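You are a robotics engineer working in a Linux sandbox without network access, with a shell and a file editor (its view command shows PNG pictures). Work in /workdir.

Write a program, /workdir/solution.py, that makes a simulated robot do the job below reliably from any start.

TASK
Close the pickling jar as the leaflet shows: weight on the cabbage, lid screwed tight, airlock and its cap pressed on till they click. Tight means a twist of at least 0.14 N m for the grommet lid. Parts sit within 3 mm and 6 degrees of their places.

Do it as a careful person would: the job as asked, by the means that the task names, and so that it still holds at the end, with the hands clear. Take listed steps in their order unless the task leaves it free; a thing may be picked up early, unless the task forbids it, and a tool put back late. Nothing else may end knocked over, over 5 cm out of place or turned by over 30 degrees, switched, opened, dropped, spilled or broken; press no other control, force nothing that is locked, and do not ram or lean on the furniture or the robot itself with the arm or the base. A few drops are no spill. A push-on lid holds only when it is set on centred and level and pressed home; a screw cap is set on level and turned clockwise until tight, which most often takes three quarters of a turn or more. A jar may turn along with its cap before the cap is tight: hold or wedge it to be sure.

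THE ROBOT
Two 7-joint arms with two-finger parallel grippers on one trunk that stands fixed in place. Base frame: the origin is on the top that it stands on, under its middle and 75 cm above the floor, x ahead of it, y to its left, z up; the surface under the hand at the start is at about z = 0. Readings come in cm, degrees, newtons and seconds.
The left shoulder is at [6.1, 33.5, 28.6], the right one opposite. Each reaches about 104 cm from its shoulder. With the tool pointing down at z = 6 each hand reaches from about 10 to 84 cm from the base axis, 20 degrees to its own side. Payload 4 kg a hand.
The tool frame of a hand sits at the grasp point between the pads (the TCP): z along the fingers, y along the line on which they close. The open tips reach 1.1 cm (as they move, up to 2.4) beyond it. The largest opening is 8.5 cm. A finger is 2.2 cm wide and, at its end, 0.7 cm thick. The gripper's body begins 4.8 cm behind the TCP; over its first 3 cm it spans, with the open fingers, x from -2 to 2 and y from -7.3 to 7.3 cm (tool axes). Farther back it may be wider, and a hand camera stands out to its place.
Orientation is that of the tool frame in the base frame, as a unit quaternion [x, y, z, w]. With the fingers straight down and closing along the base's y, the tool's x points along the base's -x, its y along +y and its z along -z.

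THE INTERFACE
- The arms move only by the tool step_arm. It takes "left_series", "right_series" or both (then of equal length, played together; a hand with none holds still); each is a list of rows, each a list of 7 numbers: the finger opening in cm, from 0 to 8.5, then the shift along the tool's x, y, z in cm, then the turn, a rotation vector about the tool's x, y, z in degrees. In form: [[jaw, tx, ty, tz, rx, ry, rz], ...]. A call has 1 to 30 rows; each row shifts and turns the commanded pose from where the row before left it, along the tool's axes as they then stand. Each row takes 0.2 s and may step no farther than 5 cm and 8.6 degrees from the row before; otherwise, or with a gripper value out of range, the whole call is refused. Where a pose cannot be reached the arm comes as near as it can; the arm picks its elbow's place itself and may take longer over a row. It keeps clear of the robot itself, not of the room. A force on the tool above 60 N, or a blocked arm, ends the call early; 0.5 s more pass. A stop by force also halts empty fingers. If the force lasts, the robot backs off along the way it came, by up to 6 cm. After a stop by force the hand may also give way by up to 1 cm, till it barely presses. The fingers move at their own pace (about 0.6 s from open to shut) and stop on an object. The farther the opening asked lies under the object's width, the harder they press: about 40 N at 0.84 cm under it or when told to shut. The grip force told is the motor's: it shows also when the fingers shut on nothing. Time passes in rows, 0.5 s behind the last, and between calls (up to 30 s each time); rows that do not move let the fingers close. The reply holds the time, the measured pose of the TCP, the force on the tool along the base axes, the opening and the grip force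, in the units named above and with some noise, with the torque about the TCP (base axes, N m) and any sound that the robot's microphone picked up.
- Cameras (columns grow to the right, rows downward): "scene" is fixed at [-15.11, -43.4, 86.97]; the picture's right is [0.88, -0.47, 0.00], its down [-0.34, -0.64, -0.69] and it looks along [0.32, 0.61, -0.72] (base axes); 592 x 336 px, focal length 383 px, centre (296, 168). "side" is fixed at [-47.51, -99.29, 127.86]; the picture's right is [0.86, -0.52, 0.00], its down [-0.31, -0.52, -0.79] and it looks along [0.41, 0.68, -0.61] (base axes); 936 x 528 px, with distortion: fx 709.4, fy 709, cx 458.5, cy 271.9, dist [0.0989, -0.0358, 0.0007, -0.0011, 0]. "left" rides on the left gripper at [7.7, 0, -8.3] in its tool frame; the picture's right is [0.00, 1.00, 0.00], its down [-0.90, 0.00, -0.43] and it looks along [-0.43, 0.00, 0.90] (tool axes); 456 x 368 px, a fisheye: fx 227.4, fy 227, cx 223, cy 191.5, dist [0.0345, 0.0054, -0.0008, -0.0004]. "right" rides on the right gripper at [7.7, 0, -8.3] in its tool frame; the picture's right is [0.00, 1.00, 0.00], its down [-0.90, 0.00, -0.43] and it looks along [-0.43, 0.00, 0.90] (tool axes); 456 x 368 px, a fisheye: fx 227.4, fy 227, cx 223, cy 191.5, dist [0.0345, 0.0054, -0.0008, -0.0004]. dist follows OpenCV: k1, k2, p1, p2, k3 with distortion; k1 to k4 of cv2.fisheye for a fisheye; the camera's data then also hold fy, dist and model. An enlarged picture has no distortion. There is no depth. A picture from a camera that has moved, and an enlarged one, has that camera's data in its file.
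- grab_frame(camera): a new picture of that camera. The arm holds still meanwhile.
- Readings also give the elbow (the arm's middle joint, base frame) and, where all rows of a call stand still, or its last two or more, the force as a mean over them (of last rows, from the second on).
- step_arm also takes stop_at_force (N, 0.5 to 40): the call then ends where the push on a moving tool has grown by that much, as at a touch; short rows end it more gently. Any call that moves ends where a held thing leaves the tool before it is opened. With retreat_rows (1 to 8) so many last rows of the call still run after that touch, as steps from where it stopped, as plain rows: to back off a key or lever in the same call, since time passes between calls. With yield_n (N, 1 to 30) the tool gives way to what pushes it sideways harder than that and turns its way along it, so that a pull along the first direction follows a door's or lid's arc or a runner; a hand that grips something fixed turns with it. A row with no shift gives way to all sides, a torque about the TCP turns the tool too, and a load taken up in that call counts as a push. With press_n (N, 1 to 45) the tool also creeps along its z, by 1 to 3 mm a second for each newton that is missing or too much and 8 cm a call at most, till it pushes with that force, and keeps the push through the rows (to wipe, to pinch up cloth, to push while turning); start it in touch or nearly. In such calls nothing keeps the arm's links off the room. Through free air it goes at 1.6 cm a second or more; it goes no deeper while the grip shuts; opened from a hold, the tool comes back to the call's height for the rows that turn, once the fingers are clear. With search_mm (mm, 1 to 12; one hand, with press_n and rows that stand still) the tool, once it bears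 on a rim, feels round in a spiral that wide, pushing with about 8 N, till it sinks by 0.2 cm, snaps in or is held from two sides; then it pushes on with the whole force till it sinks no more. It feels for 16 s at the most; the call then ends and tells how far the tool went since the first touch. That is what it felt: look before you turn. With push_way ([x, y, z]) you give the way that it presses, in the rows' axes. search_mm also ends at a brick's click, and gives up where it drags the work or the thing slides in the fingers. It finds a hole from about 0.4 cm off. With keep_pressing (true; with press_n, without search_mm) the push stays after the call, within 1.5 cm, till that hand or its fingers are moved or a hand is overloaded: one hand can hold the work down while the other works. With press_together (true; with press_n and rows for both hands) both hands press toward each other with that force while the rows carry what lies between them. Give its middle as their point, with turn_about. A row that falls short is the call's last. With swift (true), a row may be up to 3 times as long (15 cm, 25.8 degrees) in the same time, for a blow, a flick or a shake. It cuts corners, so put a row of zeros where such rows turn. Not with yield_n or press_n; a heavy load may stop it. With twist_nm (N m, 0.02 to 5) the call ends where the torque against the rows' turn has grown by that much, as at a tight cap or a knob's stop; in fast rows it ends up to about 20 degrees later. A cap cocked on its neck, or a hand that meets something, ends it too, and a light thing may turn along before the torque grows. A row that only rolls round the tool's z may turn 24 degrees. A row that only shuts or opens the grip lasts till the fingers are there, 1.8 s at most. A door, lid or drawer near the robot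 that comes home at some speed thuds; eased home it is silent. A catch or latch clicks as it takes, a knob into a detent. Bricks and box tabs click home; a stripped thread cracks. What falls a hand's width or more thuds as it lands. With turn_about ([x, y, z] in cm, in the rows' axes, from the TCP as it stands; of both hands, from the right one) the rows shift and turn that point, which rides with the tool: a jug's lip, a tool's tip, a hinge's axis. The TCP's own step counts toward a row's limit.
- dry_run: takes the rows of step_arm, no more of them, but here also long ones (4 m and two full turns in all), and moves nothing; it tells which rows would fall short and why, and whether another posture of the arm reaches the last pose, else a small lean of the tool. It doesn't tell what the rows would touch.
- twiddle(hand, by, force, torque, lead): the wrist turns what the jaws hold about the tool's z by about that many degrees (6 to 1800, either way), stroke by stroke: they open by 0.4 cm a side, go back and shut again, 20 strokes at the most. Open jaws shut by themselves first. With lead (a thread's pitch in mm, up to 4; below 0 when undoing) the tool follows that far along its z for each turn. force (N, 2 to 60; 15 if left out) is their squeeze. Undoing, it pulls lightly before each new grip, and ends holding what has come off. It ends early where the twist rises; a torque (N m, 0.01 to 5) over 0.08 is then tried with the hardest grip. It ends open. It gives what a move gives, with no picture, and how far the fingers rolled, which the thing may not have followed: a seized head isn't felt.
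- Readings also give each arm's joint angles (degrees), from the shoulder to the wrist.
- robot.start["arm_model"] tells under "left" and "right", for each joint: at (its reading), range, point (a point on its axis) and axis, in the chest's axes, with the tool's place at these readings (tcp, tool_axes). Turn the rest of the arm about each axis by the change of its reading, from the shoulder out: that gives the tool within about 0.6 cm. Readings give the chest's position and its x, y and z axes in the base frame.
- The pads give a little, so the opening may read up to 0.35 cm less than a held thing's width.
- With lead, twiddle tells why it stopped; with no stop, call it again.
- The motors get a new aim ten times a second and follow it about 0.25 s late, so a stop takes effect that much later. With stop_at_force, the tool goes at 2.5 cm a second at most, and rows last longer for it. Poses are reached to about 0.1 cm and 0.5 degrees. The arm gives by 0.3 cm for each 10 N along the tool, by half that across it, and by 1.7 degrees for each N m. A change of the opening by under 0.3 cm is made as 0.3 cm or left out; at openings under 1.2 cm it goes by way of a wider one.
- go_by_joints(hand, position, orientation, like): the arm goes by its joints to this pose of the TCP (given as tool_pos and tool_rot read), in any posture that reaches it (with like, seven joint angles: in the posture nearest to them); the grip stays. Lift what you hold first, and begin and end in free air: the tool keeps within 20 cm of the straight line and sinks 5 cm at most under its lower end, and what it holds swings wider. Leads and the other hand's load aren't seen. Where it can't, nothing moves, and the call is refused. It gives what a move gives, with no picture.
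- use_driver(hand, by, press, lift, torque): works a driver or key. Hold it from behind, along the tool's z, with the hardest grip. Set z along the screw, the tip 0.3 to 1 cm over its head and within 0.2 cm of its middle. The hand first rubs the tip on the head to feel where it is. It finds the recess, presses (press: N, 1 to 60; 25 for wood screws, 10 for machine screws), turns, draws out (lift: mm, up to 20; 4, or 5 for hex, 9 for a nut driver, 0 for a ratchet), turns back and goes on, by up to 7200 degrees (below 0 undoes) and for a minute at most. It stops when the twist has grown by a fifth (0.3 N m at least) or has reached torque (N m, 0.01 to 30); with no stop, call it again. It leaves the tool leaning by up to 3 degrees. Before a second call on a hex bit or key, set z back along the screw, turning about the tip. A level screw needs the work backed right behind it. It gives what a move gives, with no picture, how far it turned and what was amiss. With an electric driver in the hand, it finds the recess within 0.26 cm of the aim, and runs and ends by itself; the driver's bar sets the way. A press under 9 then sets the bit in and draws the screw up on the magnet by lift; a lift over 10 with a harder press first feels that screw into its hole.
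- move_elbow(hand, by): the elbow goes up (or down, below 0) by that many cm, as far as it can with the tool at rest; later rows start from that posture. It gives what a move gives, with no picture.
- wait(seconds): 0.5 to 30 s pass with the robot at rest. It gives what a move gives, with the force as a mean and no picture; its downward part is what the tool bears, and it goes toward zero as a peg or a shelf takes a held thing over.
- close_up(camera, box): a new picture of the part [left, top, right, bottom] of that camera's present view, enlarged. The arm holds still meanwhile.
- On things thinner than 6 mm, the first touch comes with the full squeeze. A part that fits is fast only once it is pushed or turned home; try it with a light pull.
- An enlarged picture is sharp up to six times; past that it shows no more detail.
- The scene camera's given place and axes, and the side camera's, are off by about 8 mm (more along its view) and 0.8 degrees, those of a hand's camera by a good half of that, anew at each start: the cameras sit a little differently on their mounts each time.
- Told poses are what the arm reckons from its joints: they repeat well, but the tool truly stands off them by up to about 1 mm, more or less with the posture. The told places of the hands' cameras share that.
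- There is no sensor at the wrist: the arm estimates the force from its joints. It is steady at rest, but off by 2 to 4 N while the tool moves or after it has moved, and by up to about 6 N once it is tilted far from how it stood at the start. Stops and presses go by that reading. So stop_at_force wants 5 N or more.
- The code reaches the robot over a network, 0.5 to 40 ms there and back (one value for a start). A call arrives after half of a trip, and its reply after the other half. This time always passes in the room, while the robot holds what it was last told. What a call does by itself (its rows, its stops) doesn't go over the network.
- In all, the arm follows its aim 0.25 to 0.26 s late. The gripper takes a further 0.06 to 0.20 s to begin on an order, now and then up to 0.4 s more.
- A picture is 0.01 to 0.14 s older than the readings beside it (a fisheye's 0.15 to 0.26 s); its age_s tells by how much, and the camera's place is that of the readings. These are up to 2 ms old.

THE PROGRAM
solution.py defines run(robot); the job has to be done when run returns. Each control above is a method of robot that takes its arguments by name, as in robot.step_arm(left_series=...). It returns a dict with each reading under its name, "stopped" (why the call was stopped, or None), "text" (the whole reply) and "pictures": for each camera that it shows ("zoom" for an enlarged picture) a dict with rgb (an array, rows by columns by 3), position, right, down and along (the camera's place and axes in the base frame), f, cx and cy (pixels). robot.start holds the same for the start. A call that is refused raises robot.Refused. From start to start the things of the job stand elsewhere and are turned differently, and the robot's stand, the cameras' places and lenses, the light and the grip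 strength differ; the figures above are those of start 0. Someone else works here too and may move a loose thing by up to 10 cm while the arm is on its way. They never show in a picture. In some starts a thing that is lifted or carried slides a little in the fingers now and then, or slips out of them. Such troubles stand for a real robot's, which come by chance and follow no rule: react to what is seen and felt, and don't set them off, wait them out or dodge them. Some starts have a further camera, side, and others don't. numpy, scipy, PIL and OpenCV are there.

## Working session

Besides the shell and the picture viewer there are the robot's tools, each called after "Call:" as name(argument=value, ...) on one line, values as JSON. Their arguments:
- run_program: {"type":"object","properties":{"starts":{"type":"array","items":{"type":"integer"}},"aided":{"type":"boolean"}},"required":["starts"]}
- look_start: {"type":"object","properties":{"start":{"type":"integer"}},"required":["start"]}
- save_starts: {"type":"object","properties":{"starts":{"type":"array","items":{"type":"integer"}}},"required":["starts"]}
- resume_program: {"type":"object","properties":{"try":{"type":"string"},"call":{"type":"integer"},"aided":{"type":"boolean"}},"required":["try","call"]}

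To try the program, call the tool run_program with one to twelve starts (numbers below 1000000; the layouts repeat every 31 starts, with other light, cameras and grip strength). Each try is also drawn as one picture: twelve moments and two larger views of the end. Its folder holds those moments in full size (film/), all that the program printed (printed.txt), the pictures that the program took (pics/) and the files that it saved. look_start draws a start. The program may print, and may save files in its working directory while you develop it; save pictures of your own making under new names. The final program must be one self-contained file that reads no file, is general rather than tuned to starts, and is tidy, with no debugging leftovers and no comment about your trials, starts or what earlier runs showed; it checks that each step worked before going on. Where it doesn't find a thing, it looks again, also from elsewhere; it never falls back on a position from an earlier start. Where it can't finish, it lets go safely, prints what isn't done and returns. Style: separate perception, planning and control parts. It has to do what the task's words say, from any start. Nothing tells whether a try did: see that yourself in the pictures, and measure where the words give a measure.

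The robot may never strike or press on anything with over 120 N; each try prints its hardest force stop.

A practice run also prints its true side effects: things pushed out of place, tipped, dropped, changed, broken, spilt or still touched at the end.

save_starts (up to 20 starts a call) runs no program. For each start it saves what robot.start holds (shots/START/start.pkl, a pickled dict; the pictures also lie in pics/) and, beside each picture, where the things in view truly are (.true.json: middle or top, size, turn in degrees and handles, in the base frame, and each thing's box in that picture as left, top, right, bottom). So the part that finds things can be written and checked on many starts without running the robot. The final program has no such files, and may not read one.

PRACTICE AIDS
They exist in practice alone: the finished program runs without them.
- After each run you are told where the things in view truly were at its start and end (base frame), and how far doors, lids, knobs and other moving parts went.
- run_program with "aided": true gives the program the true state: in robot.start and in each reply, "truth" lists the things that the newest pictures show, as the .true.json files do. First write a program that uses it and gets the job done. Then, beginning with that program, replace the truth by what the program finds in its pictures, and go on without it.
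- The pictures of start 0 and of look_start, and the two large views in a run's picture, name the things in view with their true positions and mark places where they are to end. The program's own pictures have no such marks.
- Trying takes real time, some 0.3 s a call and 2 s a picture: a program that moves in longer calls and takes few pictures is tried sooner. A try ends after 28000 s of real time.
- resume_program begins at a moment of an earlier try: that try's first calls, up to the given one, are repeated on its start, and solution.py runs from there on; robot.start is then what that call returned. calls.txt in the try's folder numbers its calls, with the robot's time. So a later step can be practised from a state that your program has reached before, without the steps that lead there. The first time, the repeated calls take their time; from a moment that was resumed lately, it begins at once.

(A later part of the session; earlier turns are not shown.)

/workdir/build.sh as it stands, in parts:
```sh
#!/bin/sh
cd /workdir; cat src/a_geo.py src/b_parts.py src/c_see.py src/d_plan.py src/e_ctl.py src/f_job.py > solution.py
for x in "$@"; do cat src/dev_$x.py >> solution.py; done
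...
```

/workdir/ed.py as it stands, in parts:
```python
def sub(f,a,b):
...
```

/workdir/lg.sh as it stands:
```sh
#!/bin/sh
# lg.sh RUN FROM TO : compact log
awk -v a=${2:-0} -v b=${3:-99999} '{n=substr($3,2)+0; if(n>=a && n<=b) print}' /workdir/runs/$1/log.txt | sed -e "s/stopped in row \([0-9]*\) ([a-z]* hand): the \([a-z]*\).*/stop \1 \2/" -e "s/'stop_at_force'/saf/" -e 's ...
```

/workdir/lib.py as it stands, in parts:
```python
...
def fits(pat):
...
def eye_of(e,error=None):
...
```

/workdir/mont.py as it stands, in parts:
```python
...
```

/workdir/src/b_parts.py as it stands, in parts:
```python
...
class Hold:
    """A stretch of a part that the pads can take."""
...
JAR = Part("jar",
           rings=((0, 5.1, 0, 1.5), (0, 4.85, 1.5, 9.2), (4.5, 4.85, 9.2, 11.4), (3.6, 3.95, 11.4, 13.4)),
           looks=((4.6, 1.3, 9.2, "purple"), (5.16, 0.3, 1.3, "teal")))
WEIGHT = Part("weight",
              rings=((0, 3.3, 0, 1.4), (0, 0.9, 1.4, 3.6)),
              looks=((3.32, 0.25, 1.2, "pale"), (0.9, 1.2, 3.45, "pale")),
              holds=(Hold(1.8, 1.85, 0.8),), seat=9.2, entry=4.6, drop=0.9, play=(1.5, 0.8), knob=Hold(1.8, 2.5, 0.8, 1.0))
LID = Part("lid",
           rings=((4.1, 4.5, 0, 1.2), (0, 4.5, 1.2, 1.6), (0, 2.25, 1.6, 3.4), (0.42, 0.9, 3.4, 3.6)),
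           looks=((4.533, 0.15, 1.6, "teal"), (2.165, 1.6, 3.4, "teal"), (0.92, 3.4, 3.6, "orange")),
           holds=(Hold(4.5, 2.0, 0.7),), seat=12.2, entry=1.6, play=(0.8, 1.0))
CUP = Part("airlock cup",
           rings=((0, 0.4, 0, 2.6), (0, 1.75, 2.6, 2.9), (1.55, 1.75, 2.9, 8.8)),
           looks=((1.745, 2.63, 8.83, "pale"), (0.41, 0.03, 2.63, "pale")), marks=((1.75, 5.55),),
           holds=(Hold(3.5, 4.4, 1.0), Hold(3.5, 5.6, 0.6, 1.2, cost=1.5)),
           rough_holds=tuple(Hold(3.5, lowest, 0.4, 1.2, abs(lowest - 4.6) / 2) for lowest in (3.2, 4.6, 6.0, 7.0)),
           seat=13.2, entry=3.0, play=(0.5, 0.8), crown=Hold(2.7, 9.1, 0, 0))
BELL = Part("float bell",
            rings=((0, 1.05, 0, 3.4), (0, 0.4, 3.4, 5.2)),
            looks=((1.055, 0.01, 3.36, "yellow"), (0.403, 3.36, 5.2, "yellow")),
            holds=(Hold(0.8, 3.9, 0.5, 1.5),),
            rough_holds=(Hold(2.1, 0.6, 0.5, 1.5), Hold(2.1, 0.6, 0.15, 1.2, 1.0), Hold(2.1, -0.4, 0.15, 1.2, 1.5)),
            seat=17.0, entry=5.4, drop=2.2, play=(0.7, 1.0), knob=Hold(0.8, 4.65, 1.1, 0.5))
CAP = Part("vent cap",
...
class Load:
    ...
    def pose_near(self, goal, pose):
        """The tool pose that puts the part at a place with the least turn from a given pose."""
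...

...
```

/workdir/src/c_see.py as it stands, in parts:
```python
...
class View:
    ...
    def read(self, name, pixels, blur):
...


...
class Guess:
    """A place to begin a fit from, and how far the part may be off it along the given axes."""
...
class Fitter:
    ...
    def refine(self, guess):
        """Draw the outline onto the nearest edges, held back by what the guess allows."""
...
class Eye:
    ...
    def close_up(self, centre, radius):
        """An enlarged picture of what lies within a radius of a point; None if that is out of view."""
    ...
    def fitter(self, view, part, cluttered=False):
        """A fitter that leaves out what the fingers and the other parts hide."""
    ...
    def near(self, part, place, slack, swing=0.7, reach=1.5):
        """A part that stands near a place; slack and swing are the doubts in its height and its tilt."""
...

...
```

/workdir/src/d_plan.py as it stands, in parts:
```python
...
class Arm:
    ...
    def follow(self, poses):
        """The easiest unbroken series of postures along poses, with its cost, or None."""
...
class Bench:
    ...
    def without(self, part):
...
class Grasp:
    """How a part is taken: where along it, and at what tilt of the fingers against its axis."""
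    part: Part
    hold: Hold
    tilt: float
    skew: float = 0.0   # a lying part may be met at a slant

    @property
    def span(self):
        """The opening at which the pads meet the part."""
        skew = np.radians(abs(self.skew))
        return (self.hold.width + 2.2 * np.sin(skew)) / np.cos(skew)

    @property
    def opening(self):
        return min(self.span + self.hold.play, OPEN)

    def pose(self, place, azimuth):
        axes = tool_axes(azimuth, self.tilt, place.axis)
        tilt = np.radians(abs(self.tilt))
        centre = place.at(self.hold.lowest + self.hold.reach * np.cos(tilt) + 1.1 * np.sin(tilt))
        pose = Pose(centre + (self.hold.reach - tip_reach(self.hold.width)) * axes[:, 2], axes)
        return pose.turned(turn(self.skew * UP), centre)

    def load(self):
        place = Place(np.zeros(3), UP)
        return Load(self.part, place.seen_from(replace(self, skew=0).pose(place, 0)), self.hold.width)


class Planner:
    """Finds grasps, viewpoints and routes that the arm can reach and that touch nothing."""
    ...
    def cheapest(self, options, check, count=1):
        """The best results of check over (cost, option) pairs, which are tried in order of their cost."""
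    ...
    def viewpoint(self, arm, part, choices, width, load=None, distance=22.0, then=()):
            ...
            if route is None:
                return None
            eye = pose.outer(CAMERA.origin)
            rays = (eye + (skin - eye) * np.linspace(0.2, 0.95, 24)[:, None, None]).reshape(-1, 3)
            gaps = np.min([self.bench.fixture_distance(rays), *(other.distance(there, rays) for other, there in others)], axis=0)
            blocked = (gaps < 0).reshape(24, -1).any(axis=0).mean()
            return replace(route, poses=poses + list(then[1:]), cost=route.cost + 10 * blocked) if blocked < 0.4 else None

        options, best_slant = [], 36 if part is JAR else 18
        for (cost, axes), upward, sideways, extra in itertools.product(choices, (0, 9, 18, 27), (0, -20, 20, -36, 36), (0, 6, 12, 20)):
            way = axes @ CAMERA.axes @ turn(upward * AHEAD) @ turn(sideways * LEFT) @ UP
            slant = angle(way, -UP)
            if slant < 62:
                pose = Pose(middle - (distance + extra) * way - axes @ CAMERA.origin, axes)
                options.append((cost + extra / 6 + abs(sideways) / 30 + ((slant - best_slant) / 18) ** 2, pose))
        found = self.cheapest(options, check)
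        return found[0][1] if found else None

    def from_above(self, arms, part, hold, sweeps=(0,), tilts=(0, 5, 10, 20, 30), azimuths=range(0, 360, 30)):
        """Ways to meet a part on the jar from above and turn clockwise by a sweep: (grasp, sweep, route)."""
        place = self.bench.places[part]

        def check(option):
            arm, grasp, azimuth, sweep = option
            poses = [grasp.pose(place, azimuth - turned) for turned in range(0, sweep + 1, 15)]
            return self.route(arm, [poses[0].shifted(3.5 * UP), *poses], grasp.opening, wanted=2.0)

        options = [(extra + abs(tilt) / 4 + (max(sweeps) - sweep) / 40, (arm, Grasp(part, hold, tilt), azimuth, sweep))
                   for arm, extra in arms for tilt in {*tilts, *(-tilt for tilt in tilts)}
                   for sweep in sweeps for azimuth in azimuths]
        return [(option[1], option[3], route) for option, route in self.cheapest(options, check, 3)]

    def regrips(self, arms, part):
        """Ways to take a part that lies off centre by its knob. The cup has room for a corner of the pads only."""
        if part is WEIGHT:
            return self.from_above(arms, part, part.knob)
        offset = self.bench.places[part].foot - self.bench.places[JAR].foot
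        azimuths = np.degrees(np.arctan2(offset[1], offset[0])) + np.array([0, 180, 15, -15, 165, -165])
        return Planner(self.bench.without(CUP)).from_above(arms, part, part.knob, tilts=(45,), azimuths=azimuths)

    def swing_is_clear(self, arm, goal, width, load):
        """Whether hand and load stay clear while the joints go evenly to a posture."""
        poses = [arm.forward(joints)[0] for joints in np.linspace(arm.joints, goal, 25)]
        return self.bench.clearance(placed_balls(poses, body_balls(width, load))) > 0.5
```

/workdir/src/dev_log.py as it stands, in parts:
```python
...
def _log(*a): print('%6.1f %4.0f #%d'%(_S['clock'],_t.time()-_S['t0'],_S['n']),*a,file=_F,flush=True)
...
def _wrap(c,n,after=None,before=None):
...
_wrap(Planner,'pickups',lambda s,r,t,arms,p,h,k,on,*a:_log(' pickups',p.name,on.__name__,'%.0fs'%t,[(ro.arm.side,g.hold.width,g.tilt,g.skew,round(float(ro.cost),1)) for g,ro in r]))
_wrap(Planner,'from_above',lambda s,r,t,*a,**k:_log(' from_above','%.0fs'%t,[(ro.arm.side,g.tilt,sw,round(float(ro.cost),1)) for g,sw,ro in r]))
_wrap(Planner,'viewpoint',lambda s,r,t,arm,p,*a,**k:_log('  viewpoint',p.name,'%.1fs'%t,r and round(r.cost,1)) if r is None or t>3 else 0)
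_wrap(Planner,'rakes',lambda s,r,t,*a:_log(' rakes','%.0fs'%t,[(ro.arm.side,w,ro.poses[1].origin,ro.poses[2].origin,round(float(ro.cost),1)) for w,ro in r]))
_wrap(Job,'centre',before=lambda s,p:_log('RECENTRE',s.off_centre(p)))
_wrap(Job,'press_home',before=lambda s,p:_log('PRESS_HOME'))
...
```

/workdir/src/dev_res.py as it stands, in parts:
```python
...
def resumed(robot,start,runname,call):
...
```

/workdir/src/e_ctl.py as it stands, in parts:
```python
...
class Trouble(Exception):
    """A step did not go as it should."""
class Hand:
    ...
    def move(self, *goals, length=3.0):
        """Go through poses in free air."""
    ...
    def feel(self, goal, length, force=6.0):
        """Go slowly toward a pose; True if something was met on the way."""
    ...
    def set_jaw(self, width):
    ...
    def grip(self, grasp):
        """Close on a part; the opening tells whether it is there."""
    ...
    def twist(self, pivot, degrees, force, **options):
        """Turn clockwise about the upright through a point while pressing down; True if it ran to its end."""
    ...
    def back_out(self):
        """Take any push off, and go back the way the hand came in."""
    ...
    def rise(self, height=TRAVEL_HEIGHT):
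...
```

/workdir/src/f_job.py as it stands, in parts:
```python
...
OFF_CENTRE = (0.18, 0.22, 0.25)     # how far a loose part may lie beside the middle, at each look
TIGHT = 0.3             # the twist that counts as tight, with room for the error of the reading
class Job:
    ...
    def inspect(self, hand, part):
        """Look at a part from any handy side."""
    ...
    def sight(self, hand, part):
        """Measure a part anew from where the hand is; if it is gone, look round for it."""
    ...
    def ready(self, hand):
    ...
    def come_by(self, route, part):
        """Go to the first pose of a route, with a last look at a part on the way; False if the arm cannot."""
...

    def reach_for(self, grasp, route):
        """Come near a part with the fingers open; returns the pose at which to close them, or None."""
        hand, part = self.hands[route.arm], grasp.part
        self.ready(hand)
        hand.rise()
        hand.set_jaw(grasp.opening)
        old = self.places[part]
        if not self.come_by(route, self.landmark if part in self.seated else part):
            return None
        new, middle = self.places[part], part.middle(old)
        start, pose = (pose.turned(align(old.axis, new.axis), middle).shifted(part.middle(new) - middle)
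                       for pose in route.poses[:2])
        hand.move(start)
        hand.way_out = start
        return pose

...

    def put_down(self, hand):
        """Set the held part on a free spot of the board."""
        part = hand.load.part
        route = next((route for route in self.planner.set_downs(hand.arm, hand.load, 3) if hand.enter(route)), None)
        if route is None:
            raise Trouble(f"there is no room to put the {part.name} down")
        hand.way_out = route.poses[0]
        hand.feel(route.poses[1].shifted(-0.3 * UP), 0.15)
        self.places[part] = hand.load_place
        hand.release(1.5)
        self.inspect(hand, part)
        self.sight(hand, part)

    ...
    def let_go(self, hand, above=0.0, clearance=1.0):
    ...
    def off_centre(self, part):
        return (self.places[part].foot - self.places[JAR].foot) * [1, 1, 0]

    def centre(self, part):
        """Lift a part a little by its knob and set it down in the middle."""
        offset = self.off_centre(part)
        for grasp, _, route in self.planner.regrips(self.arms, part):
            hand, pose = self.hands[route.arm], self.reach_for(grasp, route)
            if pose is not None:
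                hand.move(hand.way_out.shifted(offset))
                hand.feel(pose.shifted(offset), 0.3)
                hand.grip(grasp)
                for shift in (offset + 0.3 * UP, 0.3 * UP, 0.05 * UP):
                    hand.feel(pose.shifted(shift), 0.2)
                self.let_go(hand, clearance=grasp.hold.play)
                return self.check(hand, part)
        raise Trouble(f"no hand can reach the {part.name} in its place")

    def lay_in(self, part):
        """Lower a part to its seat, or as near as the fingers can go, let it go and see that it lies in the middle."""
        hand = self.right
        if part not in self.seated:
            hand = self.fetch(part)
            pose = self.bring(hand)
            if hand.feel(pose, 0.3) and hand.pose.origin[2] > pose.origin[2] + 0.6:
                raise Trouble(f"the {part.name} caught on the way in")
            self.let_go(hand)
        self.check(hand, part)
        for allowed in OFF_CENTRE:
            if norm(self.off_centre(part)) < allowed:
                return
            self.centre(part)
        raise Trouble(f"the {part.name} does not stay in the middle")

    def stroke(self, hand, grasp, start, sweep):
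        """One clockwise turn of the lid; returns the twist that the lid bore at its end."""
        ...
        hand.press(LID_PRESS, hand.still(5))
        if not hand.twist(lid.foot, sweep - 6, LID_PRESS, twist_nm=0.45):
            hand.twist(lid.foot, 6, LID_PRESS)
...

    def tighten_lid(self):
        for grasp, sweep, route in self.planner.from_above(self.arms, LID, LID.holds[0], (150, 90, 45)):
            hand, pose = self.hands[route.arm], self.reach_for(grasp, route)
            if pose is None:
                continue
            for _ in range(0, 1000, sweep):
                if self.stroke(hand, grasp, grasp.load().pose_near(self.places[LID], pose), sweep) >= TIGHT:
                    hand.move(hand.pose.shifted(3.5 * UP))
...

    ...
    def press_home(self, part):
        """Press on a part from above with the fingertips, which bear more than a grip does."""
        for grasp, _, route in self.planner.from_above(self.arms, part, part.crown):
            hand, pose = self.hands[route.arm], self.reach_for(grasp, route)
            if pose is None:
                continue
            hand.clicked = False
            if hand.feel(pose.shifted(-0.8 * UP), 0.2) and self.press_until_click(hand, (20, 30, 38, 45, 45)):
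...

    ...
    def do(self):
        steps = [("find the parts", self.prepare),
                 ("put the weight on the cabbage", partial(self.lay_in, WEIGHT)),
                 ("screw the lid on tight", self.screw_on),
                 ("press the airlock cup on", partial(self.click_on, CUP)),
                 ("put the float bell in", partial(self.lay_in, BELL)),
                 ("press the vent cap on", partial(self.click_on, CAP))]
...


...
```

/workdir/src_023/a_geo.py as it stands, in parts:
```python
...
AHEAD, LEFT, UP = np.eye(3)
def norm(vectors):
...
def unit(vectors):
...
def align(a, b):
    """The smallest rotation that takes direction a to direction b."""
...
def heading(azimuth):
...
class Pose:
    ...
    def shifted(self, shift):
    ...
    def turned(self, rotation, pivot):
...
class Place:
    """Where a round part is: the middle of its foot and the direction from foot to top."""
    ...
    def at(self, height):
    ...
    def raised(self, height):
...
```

```bash
cd /workdir && ./lg.sh 029_start47 0 999 150 | grep -v "move err"; grep -A12 CRASH runs/029_start47/log.txt
```

```text
 634.6 6 #6 fit see lid q1.00 s0.80 [ 22.22 -11.51 13.3 ] t0.3 err [ 0.03 -0. 0. ] true tilt 0 offjar [0. 0.] r [51, -8, -2, 107, 0, 80, -8]
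 634.6 7 #7 fit see float bell q1.00 s0.79 [ 22.38 -11.51 18.12] t0.2 err [-0.01 -0. 0.02] true tilt 0 offjar [0.2 0. ] r [51, -8, -2, 107, 0, 80, -8]
 634.6 7 #7 checked float bell [ 0.16 -0. 0. ]
 634.6 7 #7 RECENTRE [ 0.16 -0. 0. ]
 634.6 7 #7 from_above 0s [('right', -45, 0, 12.3), ('right', 45, 0, 12.4), ('right', -45, 0, 12.4)]
 643.2 14 #14 fit see lid q1.00 s0.83 [ 22.2 -11.52 13.29] t0.1 err [ 0. -0.02 -0.01] true tilt 0 offjar [0. 0.] r [85, 6, -19, 122, 40, 81, 43]
 648.6 18 #18 step 12 {saf: 6.0} [21.37, -11.34, 25.29] F [-1.7, 0.9, -0.8] T -0.26 w 1.33 
 649.7 19 #19 grip right float bell 0.82 [ 21.37 -11.34 25.28]
 650.6 20 #20 step 2 {saf: 6.0} [21.49, -11.22, 25.61] F [-1.0, 1.0, -1.0] T -0.22 w 0.82 
 651.6 21 #21 step 2 {saf: 6.0} [21.28, -11.21, 25.63] F [-0.8, 1.1, -0.7] T -0.19 w 0.82 
 652.5 22 #22 step 2 {saf: 6.0} [21.27, -11.32, 25.29] F [-0.7, 1.4, -0.8] T -0.28 w 0.82 
 652.5 22 #22 let go float bell off -0.00 [-0.01 -0.05] tilt 0.0
 661.8 31 #30 fit see lid q1.00 s0.81 [ 22.25 -11.5 13.3 ] t0.3 err [0.06 0.01 0. ] true tilt 0 offjar [0. 0.] r [54, -8, 1, 107, 0, 80, -8]
 661.8 32 #31 fit see float bell q0.98 s0.81 [ 22.3 -11.53 18.12] t0.2 err [ 0. -0.03 0.02] true tilt 0 offjar [0.1 0. ] r [54, -8, 1, 107, 0, 80, -8]
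 661.8 32 #31 checked float bell [ 0.04 -0.04 0. ]
 661.8 32 #31 from_above 0s [('right', -45, 0, 11.9), ('right', -45, 0, 12.0), ('right', 45, 0, 12.0)]
 669.8 38 #38 fit see lid q1.00 s0.81 [ 22.21 -11.51 13.3 ] t0.1 err [ 0.01 -0. -0. ] true tilt 0 offjar [0. 0.] r [96, 10, -4, 118, 37, 83, 41]
 674.5 42 #41 step 12 {saf: 6.0} [21.37, -11.1, 25.31] F [-2.2, 0.6, 1.9] T 0.03 w 1.33 
 675.6 43 #42 grip right float bell 0.75 [ 21.37 -11.09 25.31]
 676.7 44 #43 step 3 {saf: 6.0} [21.4, -11.25, 25.8] F [-2.2, 1.3, 1.3] T -0.3 w 0.75 
 677.8 46 #44 step 3 {saf: 6.0} [21.62, -10.91, 25.76] F [-2.7, 1.3, 1.2] T -0.06 w 0.75 
 677.8 46 #44 let go float bell off 0.47 [0.31 0.22] tilt 0.3
 686.7 59 #52 fit see lid q1.00 s0.80 [ 22.23 -11.52 13.3 ] t0.2 err [ 0.04 -0.01 0. ] true tilt 0 offjar [0. 0.] r [53, -8, 0, 107, 0, 80, -9]
 686.7 60 #53 fit see float bell q0.88 s0.69 [ 22.53 -11.29 18.12] t0.1 err [0.03 0. 0.02] true tilt 4 offjar [0.3 0.2] r [53, -8, 0, 107, 0, 80, -9]
 686.7 60 #53 checked float bell [0.29 0.23 0. ]
 686.7 60 #53 RECENTRE [0.29 0.23 0. ]
 686.7 60 #53 from_above 0s [('left', -45, 0, 13.5), ('left', -45, 0, 13.5), ('left', -45, 0, 13.6)]
 702.9 83 #61 fit see lid q1.00 s0.83 [ 22.15 -11.58 13.3 ] t0.1 err [-0.05 -0.08 -0. ] true tilt 0 offjar [0. 0.] l [39, 26, -2, 93, -44, 76, -62]
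 708.3 87 #65 step 12 {saf: 6.0} [23.2, -10.74, 25.32] F [0.2, 0.0, -0.2] T 0.05 w 1.33 
 714.0 95 #66 grip left float bell 0.82 [ 23.19 -10.74 25.29]
 714.9 96 #67 step 2 {saf: 6.0} [23.26, -10.81, 25.55] F [1.4, 0.2, -1.5] T -0.08 w 0.82 
 715.9 97 #68 step 2 {saf: 6.0} [22.88, -10.98, 25.66] F [0.9, 0.3, -0.9] T -0.03 w 0.82 
 716.8 98 #69 step 2 {saf: 6.0} [22.91, -10.98, 25.33] F [2.3, 0.5, -0.6] T -0.03 w 0.82 
 716.8 98 #69 let go float bell off 0.05 [-0.03 -0.04] tilt 0.4
 725.0 106 #77 fit see lid q1.00 s0.85 [ 22.09 -11.58 13.29] t0.1 err [-0.1 -0.08 -0.01] true tilt 0 offjar [0. 0.] l [72, 23, 1, 71, 0, 86, -116]
 725.0 106 #78 fit see float bell q0.96 s0.77 [ 22.08 -11.62 18.12] t0.1 err [-0.12 -0.12 0.02] true tilt 0 offjar [0. 0.] l [72, 23, 1, 71, 0, 86, -1
 725.0 106 #78 checked float bell [-0.01 -0.04 0. ]
 725.0 107 #78 from_above 0s [('left', -45, 0, 13.4), ('left', -45, 0, 13.5), ('left', 45, 0, 13.9)]
 732.7 112 #85 fit see lid q1.00 s0.81 [ 22.14 -11.57 13.3 ] t0.1 err [-0.06 -0.07 0. ] true tilt 0 offjar [0. 0.] l [38, 18, -2, 106, -52, 62, -67]
 737.4 116 #88 step 12 {saf: 6.0} [22.71, -10.85, 25.35] F [0.9, 0.6, -0.5] T 0.1 w 1.29 
 738.5 117 #89 grip left float bell 0.82 [ 22.71 -10.85 25.36]
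 739.6 119 #90 step 3 {saf: 6.0} [22.68, -10.85, 25.8] F [0.6, 1.0, -1.0] T 0.09 w 0.82 
 740.7 120 #91 step 3 {saf: 6.0} [22.43, -10.54, 25.79] F [1.7, 0.2, -1.8] T -0.05 w 0.82 
 740.7 120 #91 let go float bell off 0.50 [-0.2 0.21] tilt 0.6
 749.2 132 #99 fit see lid q1.00 s0.85 [ 22.11 -11.55 13.3 ] t0.1 err [-0.09 -0.05 -0. ] true tilt 0 offjar [0. 0.] l [72, 23, 1, 71, -1, 86, -116]
 749.2 133 #100 fit see float bell q0.74 s0.50 [ 21.82 -11.28 18.12] t0.1 err [-0.19 0.01 0.02] true tilt 8 offjar [-0.2 0.2] l [72, 23, 1, 71, -1, 86
 749.2 135 #101 fit see float bell q0.90 s0.72 [ 21.03 -11.78 18. ] t16.2 err [-0.34 -0.12 -0.2 ] true tilt 7 offjar [-0.2 0.2] l [72, 23, 1, 71, -1, 
 749.2 135 #101 TROUBLE the float bell does not sit in its place
 749.2 135 #101 CRASH Traceback (most recent call last):
 File "solution.py", line 2000, in run
 J.let_go(h,clearance=.5);J.check(h,BELL);J.centre(BELL)
 ~~~~~~~^^^^^^^^
 File "solution.py", line 1939, in g
 t=_t.time();r=f(s,*a,**k)
 ~^^^^^^^^^^
 File "solution.py", line 1730, in check
 raise Trouble(f"the {part.name} does not sit in its place")
<run_path>.Trouble: the float bell does not sit in its place

 749.2  135 #101 CRASH Traceback (most recent call last):
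  File "solution.py", line 2000, in run
    J.let_go(h,clearance=.5);J.check(h,BELL);J.centre(BELL)
                             ~~~~~~~^^^^^^^^
  File "solution.py", line 1939, in g
    t=_t.time();r=f(s,*a,**k)
                  ~^^^^^^^^^^
  File "solution.py", line 1730, in check
    raise Trouble(f"the {part.name} does not sit in its place")
<run_path>.Trouble: the float bell does not sit in its place
```

```bash
cd /workdir && python3 mont.py v/a.png 3 1 runs/029_start47/fit053_see_bell.jpg runs/029_start47/fit100_see_bell.jpg runs/029_start47/fit101_see_bell.jpg; ls runs/029_start47/pics | tail -8; cat runs/029_start47/pics/$(ls runs/029_start47/pics | tail -2 | head -1)
```

```text
472_zoom.json
472_zoom.png
487_zoom.json
487_zoom.png
488_zoom.json
488_zoom.png
489_zoom.json
489_zoom.png
{"position": [26.44, -7.19, 42.26], "right": [0.7112, -0.703, 0.0001], "down": [-0.6343, -0.6415, 0.4315], "along": [-0.3033, -0.307, -0.9022], "f": 648.6, "cx": 227.8, "cy": 382.1, "age_s": 0.238}
```

View /workdir/v/a.png

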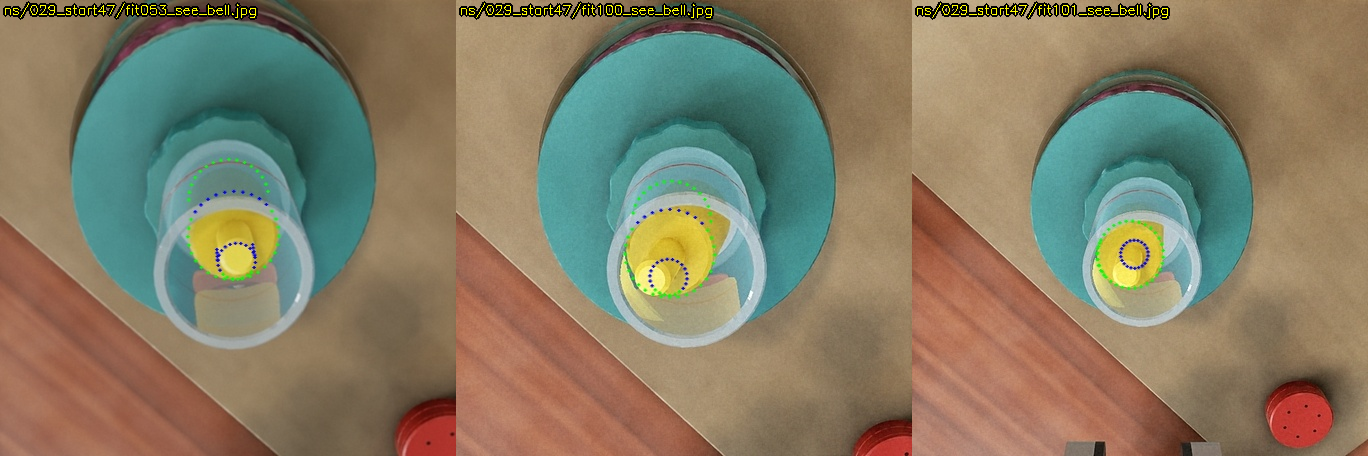

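```bash
cd /workdir && python3 - <<'E'
import ed
ed.sub('b_parts.py','knob=Hold(0.8, 4.65, 1.1, 0.5))','knob=Hold(0.8, 4.65, 1.1, 1.7))')
s=open('src/d_plan.py').read()
a=s.index('    def regrips(');b=s.index('    def swing_is_clear')
s=s[:a]+'''    def across_bell(self, arms):
        """Ways to close the fingers along the line on which the bell is off centre, with a corner in the cup."""
        offset = self.bench.places[BELL].foot - self.bench.places[JAR].foot
        azimuths = np.degrees(np.arctan2(offset[1], offset[0])) + np.array([90, -90, 75, -75, 105, -105])
        return Planner(self.bench.without(CUP)).from_above(arms, BELL, BELL.knob, tilts=(45,), azimuths=azimuths)

'''+s[b:]
s=s.replace("options, best_slant = [], 36 if part is JAR else 18","options, best_slant = [], {JAR: 36, BELL: 8 if place.tilt < 20 < place.foot[2] + 5 else 18}.get(part, 18)")
open('src/d_plan.py','w').write(s)
s=open('src/f_job.py').read()
a=s.index('    def centre(self, part):');b=s.index('    def lay_in(self')
s=s[:a]+'''    def centre_weight(self):
        """Lift the weight a little by its knob and set it down in the middle."""
        offset = self.off_centre(WEIGHT)
        for hand, grasp, pose in self.reached(self.planner.from_above(self.arms, WEIGHT, WEIGHT.knob)):
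            hand.move(hand.way_out.shifted(offset))
            hand.feel(pose.shifted(offset), 0.3)
            hand.grip(grasp)
            for shift in (offset + 0.3 * UP, 0.3 * UP, 0.05 * UP):
                hand.feel(pose.shifted(shift), 0.2)
            self.let_go(hand)
            return hand
        raise Trouble("no hand can reach the weight in the jar")

    def centre_bell(self):
        """Push the bell to the middle by closing the fingers: first on the cup's rim, then inside it."""
        for hand, grasp, pose in self.reached(self.planner.across_bell(self.arms)):
            hand.feel(pose.shifted(-0.3 * UP), 0.15)
            rim = hand.pose.origin[2]
            hand.set_jaw(grasp.span + 0.5)
            hand.feel(pose.shifted((rim - 0.35 - pose.origin[2]) * UP), 0.15)
            hand.grip(grasp)
            self.let_go(hand, clearance=0.5)
            return hand
        raise Trouble("no hand can reach the bell in the cup")

'''+s[b:]
s=s.replace('''    def lay_in(self, part):''','''    def lay_in(self, part, centre):''')
s=s.replace('''        self.check(hand, part)
        for allowed in OFF_CENTRE:
            if norm(self.off_centre(part)) < allowed:
                return
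            self.centre(part)
''','''        for allowed in OFF_CENTRE:
            self.check(hand, part)
            if norm(self.off_centre(part)) < allowed:
                return
            hand = centre()
''')
s=s.replace('partial(self.lay_in, WEIGHT)','partial(self.lay_in, WEIGHT, self.centre_weight)').replace('partial(self.lay_in, BELL)','partial(self.lay_in, BELL, self.centre_bell)')
s=s.replace('''        return (self.places[part].foot - self.places[JAR].foot) * [1, 1, 0]''','''        return (part.middle(self.places[part]) - self.places[JAR].foot) * [1, 1, 0]''')
# reach_for -> generator
a=s.index('    def reach_for(self');b=s.index('    def put_down(self')
s=s[:a]+'''    def reached(self, ways):
        """Come near a part with the fingers open, by one way after the other that the arm can follow.

        Gives the hand, the grasp and the pose at which to close the fingers.
        """
        for grasp, route in ways:
            hand, part = self.hands[route.arm], grasp.part
            self.ready(hand)
            hand.rise()
            hand.set_jaw(grasp.opening)
            old = self.places[part]
            if self.come_by(route, self.landmark if part in self.seated else part):
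                new, middle = self.places[part], part.middle(old)
                start, pose = (pose.turned(align(old.axis, new.axis), middle).shifted(part.middle(new) - middle)
                               for pose in route.poses[:2])
                hand.move(start)
                hand.way_out = start
                yield hand, grasp, pose

    def take(self, ways):
        """Pick a part up; returns the hand, or None if the arms can follow none of the ways."""
        for hand, grasp, pose in self.reached(ways):
            if hand.feel(pose, 0.5):
                raise Trouble(f"the fingers met something on the way to the {grasp.part.name}")
            hand.grip(grasp)
            del self.places[grasp.part]
            hand.back_out()
            return hand
        return None

'''+s[b:]
s=s.replace('''    def stroke(self, hand, grasp, start, sweep):''','''    def stroke(self, hand, grasp, start):''')
s=s.replace('hand.twist(lid.foot, sweep - 6,','hand.twist(lid.foot, grasp.sweep - 6,')
s=s.replace('''        for grasp, sweep, route in self.planner.from_above(self.arms, LID, LID.holds[0], (150, 90, 45)):
            hand, pose = self.hands[route.arm], self.reach_for(grasp, route)
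            if pose is None:
                continue
            for _ in range(0, 1000, sweep):
                if self.stroke(hand, grasp, grasp.load().pose_near(self.places[LID], pose), sweep) >= TIGHT:''','''        for hand, grasp, pose in self.reached(self.planner.from_above(self.arms, LID, LID.holds[0], (150, 90, 45))):
            for _ in range(0, 1000, grasp.sweep):
                if self.stroke(hand, grasp, grasp.load().pose_near(self.places[LID], pose)) >= TIGHT:''')
s=s.replace('''        for grasp, _, route in self.planner.from_above(self.arms, part, part.crown):
            hand, pose = self.hands[route.arm], self.reach_for(grasp, route)
            if pose is None:
                continue
            hand.clicked''','''        for hand, _, pose in self.reached(self.planner.from_above(self.arms, part, part.crown)):
            hand.clicked''')
open('src/f_job.py','w').write(s)
ed.sub('d_plan.py','''    skew: float = 0.0   # a lying part may be met at a slant
''','''    skew: float = 0.0   # a lying part may be met at a slant
    sweep: int = 0      # how far the hand is to turn it clockwise
''')
s=open('src/d_plan.py').read()
a=s.index('    def from_above(');b=s.index('    def across_bell')
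s=s[:a]+'''    def from_above(self, arms, part, hold, sweeps=(0,), tilts=(0, 5, 10, 20, 30), azimuths=range(0, 360, 30)):
        """Ways to meet a part on the jar from above and turn clockwise by a sweep: (grasp, route) pairs."""
        place = self.bench.places[part]

        def check(option):
            arm, grasp, azimuth = option
            poses = [grasp.pose(place, azimuth - turned) for turned in range(0, grasp.sweep + 1, 15)]
            return self.route(arm, [poses[0].shifted(3.5 * UP), *poses], grasp.opening, wanted=2.0)

        options = [(extra + abs(tilt) / 4 + (max(sweeps) - sweep) / 40, (arm, Grasp(part, hold, tilt, sweep=sweep), azimuth))
                   for arm, extra in arms for tilt in {*tilts, *(-tilt for tilt in tilts)}
                   for sweep in sweeps for azimuth in azimuths]
        return [(option[1], route) for option, route in self.cheapest(options, check, 3)]

'''+s[b:]
open('src/d_plan.py','w').write(s)
ed.sub('dev_log.py',"""_wrap(Job,'centre',before=lambda s,p:_log('RECENTRE',s.off_centre(p)))""","""_wrap(Job,'centre_weight',before=lambda s:_log('RECENTRE',s.off_centre(WEIGHT)))
_wrap(Job,'centre_bell',before=lambda s:_log('RECENTRE',s.off_centre(BELL)))""")
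ed.sub('dev_log.py',"[(ro.arm.side,g.tilt,sw,round(float(ro.cost),1)) for g,sw,ro in r]","[(ro.arm.side,g.tilt,g.sweep,round(float(ro.cost),1)) for g,ro in r]")
E
cat > src/dev_x2.py <<'E'

def run(robot):
    try:
        J=resumed(robot,47,'026_start47',339);h=J.right
        def look(h):
            J.inspect(h,BELL);J.sight(h,LID);f=h.eye.near(BELL,J.places[JAR].raised(BELL.seat),.05);J.places[BELL]=f.place;_log('OFF',J.off_centre(BELL))
        look(h);look(J.centre_bell())
        for o in ((.35,.2,0),(-.3,.3,0),(0,-.45,0),(-.25,-.1,0)):
            off=J.off_centre(BELL)
            for h,g,pose in J.reached(Planner(J.bench.without(CUP)).from_above(J.arms,BELL,Hold(0.8, 4.65, 1.1, 0.6),tilts=(45,))): break
            h.feel(pose.shifted(off),.3);h.grip(g)
            for sh in (off+.5*UP,np.array(o)+.5*UP): h.feel(pose.shifted(sh),.2)
            J.let_go(h,clearance=.5);look(h);look(J.centre_bell())
    except Exception:
        import traceback;_log('CRASH',traceback.format_exc())
    _pk.dump(_K,open('fits.pkl','wb'))
E
./build.sh log res x2
```

```text
(no output)
```

Call:
resume_program(try="026_start47", call=340, aided=true)

```text
start 47: the program ran to its end; ended at 924 s after 214 calls; force stops 0; side effects: none; picture: runs/030_start47/film.png
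truly, at the start (base frame, cm): pickling jar middle [22.1, -11.7, 7.8], turned -90.0 degrees; pickle weight middle [32.1, -25.3, 2.9], turned 144.0 degrees; float bell middle [8.6, -23.3, 1.0], turned -90.0 degrees; grommet lid middle [24.9, 6.3, 2.9], turned -168.0 degrees; airlock cup middle [27.5, 25.7, 1.8], turned -81.0 degrees; vent cap middle [18.6, -30.9, 2.1], turned -21.0 degrees; bean jug middle [47.0, -42.1, 4.3], turned -90.0 degrees; pickling leaflet middle [53.5, -12.6, 13.3], turned -90.0 degrees; masa ball middle [50.1, 14.9, 3.3]; masa ball middle [59.1, 13.9, 3.3]; pastry board middle [57.0, 25.0, 0.8], turned 180.0 degrees; pastry dough middle [57.1, 29.0, 3.3]; pickling board middle [25.6, -10.6, 2.1], turned -90.0 degrees
truly, at the end (base frame, cm): pickling jar middle [22.2, -11.5, 7.8], turned -94.0 degrees; pickle weight middle [22.3, -11.6, 12.1], turned 140.0 degrees; float bell middle [22.0, -11.4, 20.7], turned -106.0 degrees; grommet lid middle [22.2, -11.5, 15.1], turned 8.0 degrees; airlock cup middle [22.2, -11.5, 18.7], turned 69.0 degrees; vent cap middle [18.6, -30.9, 2.1], turned -21.0 degrees; cherry stoner plunger middle [27.0, 64.0, 18.7], slid to -0.0 (shut 0.0, open 3.4); pickling board middle [25.6, -10.6, 2.1], turned -90.0 degrees; nutcracker lever middle [40.8, 45.0, 19.6], turned to -95.0 degrees (shut -95.0, open 0.0); pickling leaflet middle [53.5, -12.6, 13.3], turned -90.0 degrees
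truly, parts that move: cherry stoner plunger slides from 0 (shut) to 34 (open) mm: -0 at the start, -0 to -0 on the way, -0 at the end; nutcracker lever turns from -95 (shut) to 0 (open) degrees: -95 at the start, -95 to -95 on the way, -95 at the end
```

```bash
cd /workdir && ./lg.sh 030_start47 0 999 150 | grep -v -E "move err|see lid|from_above|step [23] "; grep -A12 CRASH runs/030_start47/log.txt
```

```text
 634.6 7 #7 fit see float bell q0.89 s0.75 [ 22.4 -11.54 18.12] t0.4 err [ 0.01 -0.03 0.02] true tilt 0 offjar [0.2 0. ] r [52, -12, -2, 110, 0, 83, -
 634.6 7 #7 OFF [ 0.15 -0.04 0. ]
 634.6 7 #7 RECENTRE [ 0.15 -0.04 0. ]
 658.8 26 #18 step 26 {saf: 6.0} [22.67, -10.79, 25.61] F [0.7, 1.3, -0.8] T 0.12 w 2.55 ['stop 26 force
 660.2 29 #19 step 5 {saf: 6.0} [22.7, -10.8, 25.61] F [1.1, 1.2, -1.0] T 0.03 w 2.55 ['stop 4 force
 663.5 33 #22 grip left float bell 0.82 [ 22.7 -10.84 25.29]
 663.5 33 #22 let go float bell off -0.00 [-0.02 -0.02] tilt 0.1
 672.0 42 #31 fit see float bell q1.00 s0.85 [ 22.27 -11.6 18.12] t0.4 err [-0.12 -0.08 0.02] true tilt 0 offjar [0.2 0. ] l [75, 25, 0, 66, 0, 88, -1
 672.0 42 #31 OFF [0.15 0.02 0. ]
 698.1 63 #42 step 12 {saf: 6.0} [21.59, -11.05, 25.33] F [-2.6, 0.3, 1.4] T 0.08 w 1.36 
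 699.4 65 #43 grip right float bell 0.75 [ 21.58 -11.05 25.34]
 701.4 67 #45 let go float bell off 0.52 [0.35 0.23] tilt 0.1
 713.5 86 #54 fit see float bell q0.89 s0.60 [ 22.54 -11.24 18.12] t0.3 err [0.04 0.07 0.02] true tilt 6 offjar [0.3 0.2] r [54, -12, 0, 110, 0, 83, -
 713.5 86 #54 OFF [0.29 0.25 0. ]
 713.5 86 #54 RECENTRE [0.29 0.25 0. ]
 728.6 108 #64 step 26 {saf: 6.0} [22.83, -12.2, 25.53] F [-1.2, 1.7, 3.8] T -0.06 w 2.55 ['stop 26 force
 729.8 110 #65 step 4 {saf: 6.0} [22.83, -12.2, 25.53] F [-1.4, 2.1, 3.6] T -0.12 w 2.55 ['stop 3 force
 733.4 115 #68 grip right float bell 0.82 [ 22.79 -12.21 25.2 ]
 733.4 115 #68 let go float bell off -0.09 [-0.04 0.05] tilt 0.1
 741.6 125 #77 fit see float bell q0.89 s0.74 [ 22.32 -11.41 18.12] t0.4 err [0.03 0.01 0.02] true tilt 0 offjar [0.1 0.1] r [52, -12, -2, 110, -1, 83
 741.6 125 #77 OFF [0.08 0.11 0. ]
 754.3 136 #87 step 12 {saf: 6.0} [21.53, -11.07, 25.28] F [0.4, 2.2, 1.4] T -0.32 w 1.43 
 755.6 138 #88 grip right float bell 0.75 [ 21.54 -11.04 25.28]
 757.7 141 #90 let go float bell off 0.42 [-0.21 0.23] tilt 0.2
 766.5 156 #99 fit see float bell q0.68 s0.57 [ 22. -11.26 18.12] t0.5 err [-0.01 0.06 0.02] true tilt 5 offjar [-0.2 0.2] r [54, -12, -1, 110, 0, 83,
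 766.5 156 #99 OFF [-0.25 0.25 0. ]
 766.5 156 #99 RECENTRE [-0.25 0.25 0. ]
 789.9 186 #110 step 26 {saf: 6.0} [22.85, -11.1, 25.61] F [2.6, 2.4, 0.5] T 0.08 w 2.45 ['stop 25 force
 791.2 188 #111 step 5 {saf: 6.0} [22.88, -11.11, 25.6] F [2.1, 2.5, 1.4] T 0.11 w 2.45 ['stop 4 force
 795.4 195 #114 grip left float bell 0.82 [ 22.91 -11.13 25.27]
 795.4 195 #114 let go float bell off -0.02 [ 0.01 -0.09] tilt 0.5
 804.0 204 #123 fit see float bell q1.00 s0.85 [ 21.95 -11.56 18.12] t0.4 err [-0.14 -0.05 0.02] true tilt 0 offjar [-0.1 0. ] l [75, 26, 0, 66, 0, 89
 804.0 204 #123 OFF [-0.16 0.04 0. ]
 829.4 225 #134 step 12 {saf: 6.0} [21.2, -11.01, 25.28] F [1.0, 0.6, 0.2] T -0.18 w 1.22 
 830.7 227 #135 grip right float bell 0.75 [ 21.25 -10.92 25.28]
 833.0 230 #137 let go float bell off 0.47 [-0.03 -0.36] tilt 0.6
 845.1 250 #146 fit see float bell q0.95 s0.61 [ 22.29 -11.78 18.13] t0.6 err [-0.01 -0. 0.03] true tilt 7 offjar [ 0.1 -0.3] r [54, -12, 0, 110, 0, 8
 845.1 250 #146 OFF [ 0.03 -0.34 0. ]
 845.1 250 #146 RECENTRE [ 0.03 -0.34 0. ]
 858.6 265 #156 step 25 {saf: 6.0} [23.19, -11.54, 25.56] F [-1.6, 0.3, 4.4] T -0.18 w 2.55 ['stop 22 force
 859.9 268 #157 step 4 {saf: 6.0} [23.19, -11.56, 25.56] F [-1.1, 0.1, 5.3] T -0.14 w 2.55 ['stop 4 force
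 863.2 272 #160 grip right float bell 0.82 [ 23.13 -11.57 25.16]
 863.2 272 #160 let go float bell off -0.13 [-0.04 0.05] tilt 0.2
 870.8 281 #169 fit see float bell q1.00 s0.87 [ 22.24 -11.55 18.12] t0.3 err [-0.05 -0.03 0.02] true tilt 0 offjar [0.1 0. ] r [52, -12, -1, 110, 0, 
 870.8 281 #169 OFF [ 0.02 -0.07 0. ]
 883.5 293 #179 step 12 {saf: 6.0} [21.43, -11.12, 25.26] F [-2.9, 0.3, 0.8] T 0.0 w 1.43 
 884.6 294 #180 grip right float bell 0.75 [ 21.45 -11.12 25.28]
 886.7 297 #182 let go float bell off 0.46 [-0.27 -0.1 ] tilt 0.1
 895.5 314 #191 fit see float bell q0.97 s0.64 [ 21.97 -11.55 18.13] t0.6 err [0.05 0.05 0.03] true tilt 7 offjar [-0.3 -0.1] r [54, -12, 0, 110, 0, 8
 895.5 314 #191 OFF [-0.29 -0.07 0. ]
 895.5 314 #191 RECENTRE [-0.29 -0.07 0. ]
 910.7 341 #201 step 26 {saf: 6.0} [22.76, -12.31, 25.55] F [-2.5, -0.1, 4.2] T -0.3 w 2.45 ['stop 25 force
 912.0 344 #202 step 4 {saf: 6.0} [22.76, -12.34, 25.55] F [-1.1, -0.8, 4.7] T -0.18 w 2.45 ['stop 4 force
 915.7 350 #205 grip right float bell 0.75 [ 22.74 -12.42 25.16]
 915.7 350 #205 let go float bell off -0.13 [ 0.03 -0.03] tilt 0.3
 924.1 361 #214 fit see float bell q1.00 s0.88 [ 22.05 -11.47 18.12] t0.3 err [ 0.06 -0.05 0.02] true tilt 0 offjar [-0.2 0.1] r [52, -12, -2, 110, 0,
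 924.1 361 #214 OFF [-0.19 0.05 0. ]
```

```bash
cd /workdir && python3 mont.py v/a.png 4 0.8 runs/030_start47/fit*_see_bell.jpg; cat > t17.py <<'E'
from lib import *
for e in fits('030*'):
    if e['P'] is not BELL: continue
    E=eye_of(e);v=E.close_up();F=E.fitter(v,BELL);jar=Place(*e['places']['jar']);seat=jar.raised(17)
    gs=[Guess(seat,np.eye(3),(3,3,.05),(.7,.7,1))]
    for az in range(0,360,45):
        ax=unit(UP+.12*heading(az));gs.append(Guess(Place(seat.at(2.6)+.3*heading(az)-2.6*ax,ax),np.eye(3),(.3,.3,.05),(3,3,1)))
    f=max((F.refine(g) for g in gs),key=lambda f:f.score)
    print(e['n'],'q%.2f'%e['fit'][2],'-> q%.2f s%.2f'%(f.quality,f.score),BELL.middle(f.place)-jar.foot,'%.1f'%f.place.tilt,e['truth']['tilt'],np.subtract(e['truth']['centre'],e['all']['pickling jar'][0]))
E
python3 t17.py
```

```text
7 q0.89 -> q0.90 s0.75 [ 0.14 -0.05 19.59] 0.7 0 [ 0.2  0.  12.9]
31 q1.00 -> q1.00 s0.85 [ 0.16  0.03 19.6 ] 1.4 0 [ 0.2  0.  12.9]
54 q0.89 -> q0.91 s0.76 [ 0.22  0.18 19.59] 6.6 6 [ 0.3  0.2 12.9]
77 q0.89 -> q1.00 s0.77 [ 0.09  0.1  19.6 ] 4.4 0 [ 0.1  0.1 12.9]
99 q0.68 -> q1.00 s0.83 [-0.23  0.22 19.6 ] 5.7 5 [-0.2  0.2 12.9]
123 q1.00 -> q1.00 s0.86 [-0.16  0.03 19.6 ] 0.4 0 [-0.1  0.  12.9]
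146 q0.95 -> q1.00 s0.88 [ 0.02 -0.35 19.6 ] 3.8 7 [ 0.1 -0.3 12.9]
169 q1.00 -> q1.00 s0.88 [ 0.02 -0.07 19.6 ] 0.7 0 [ 0.1  0.  12.9]
191 q0.97 -> q1.00 s0.89 [-0.31 -0.09 19.6 ] 3.2 7 [-0.3 -0.1 12.9]
214 q1.00 -> q1.00 s0.88 [-0.19  0.05 19.6 ] 0.3 0 [-0.2  0.1 12.9]
```

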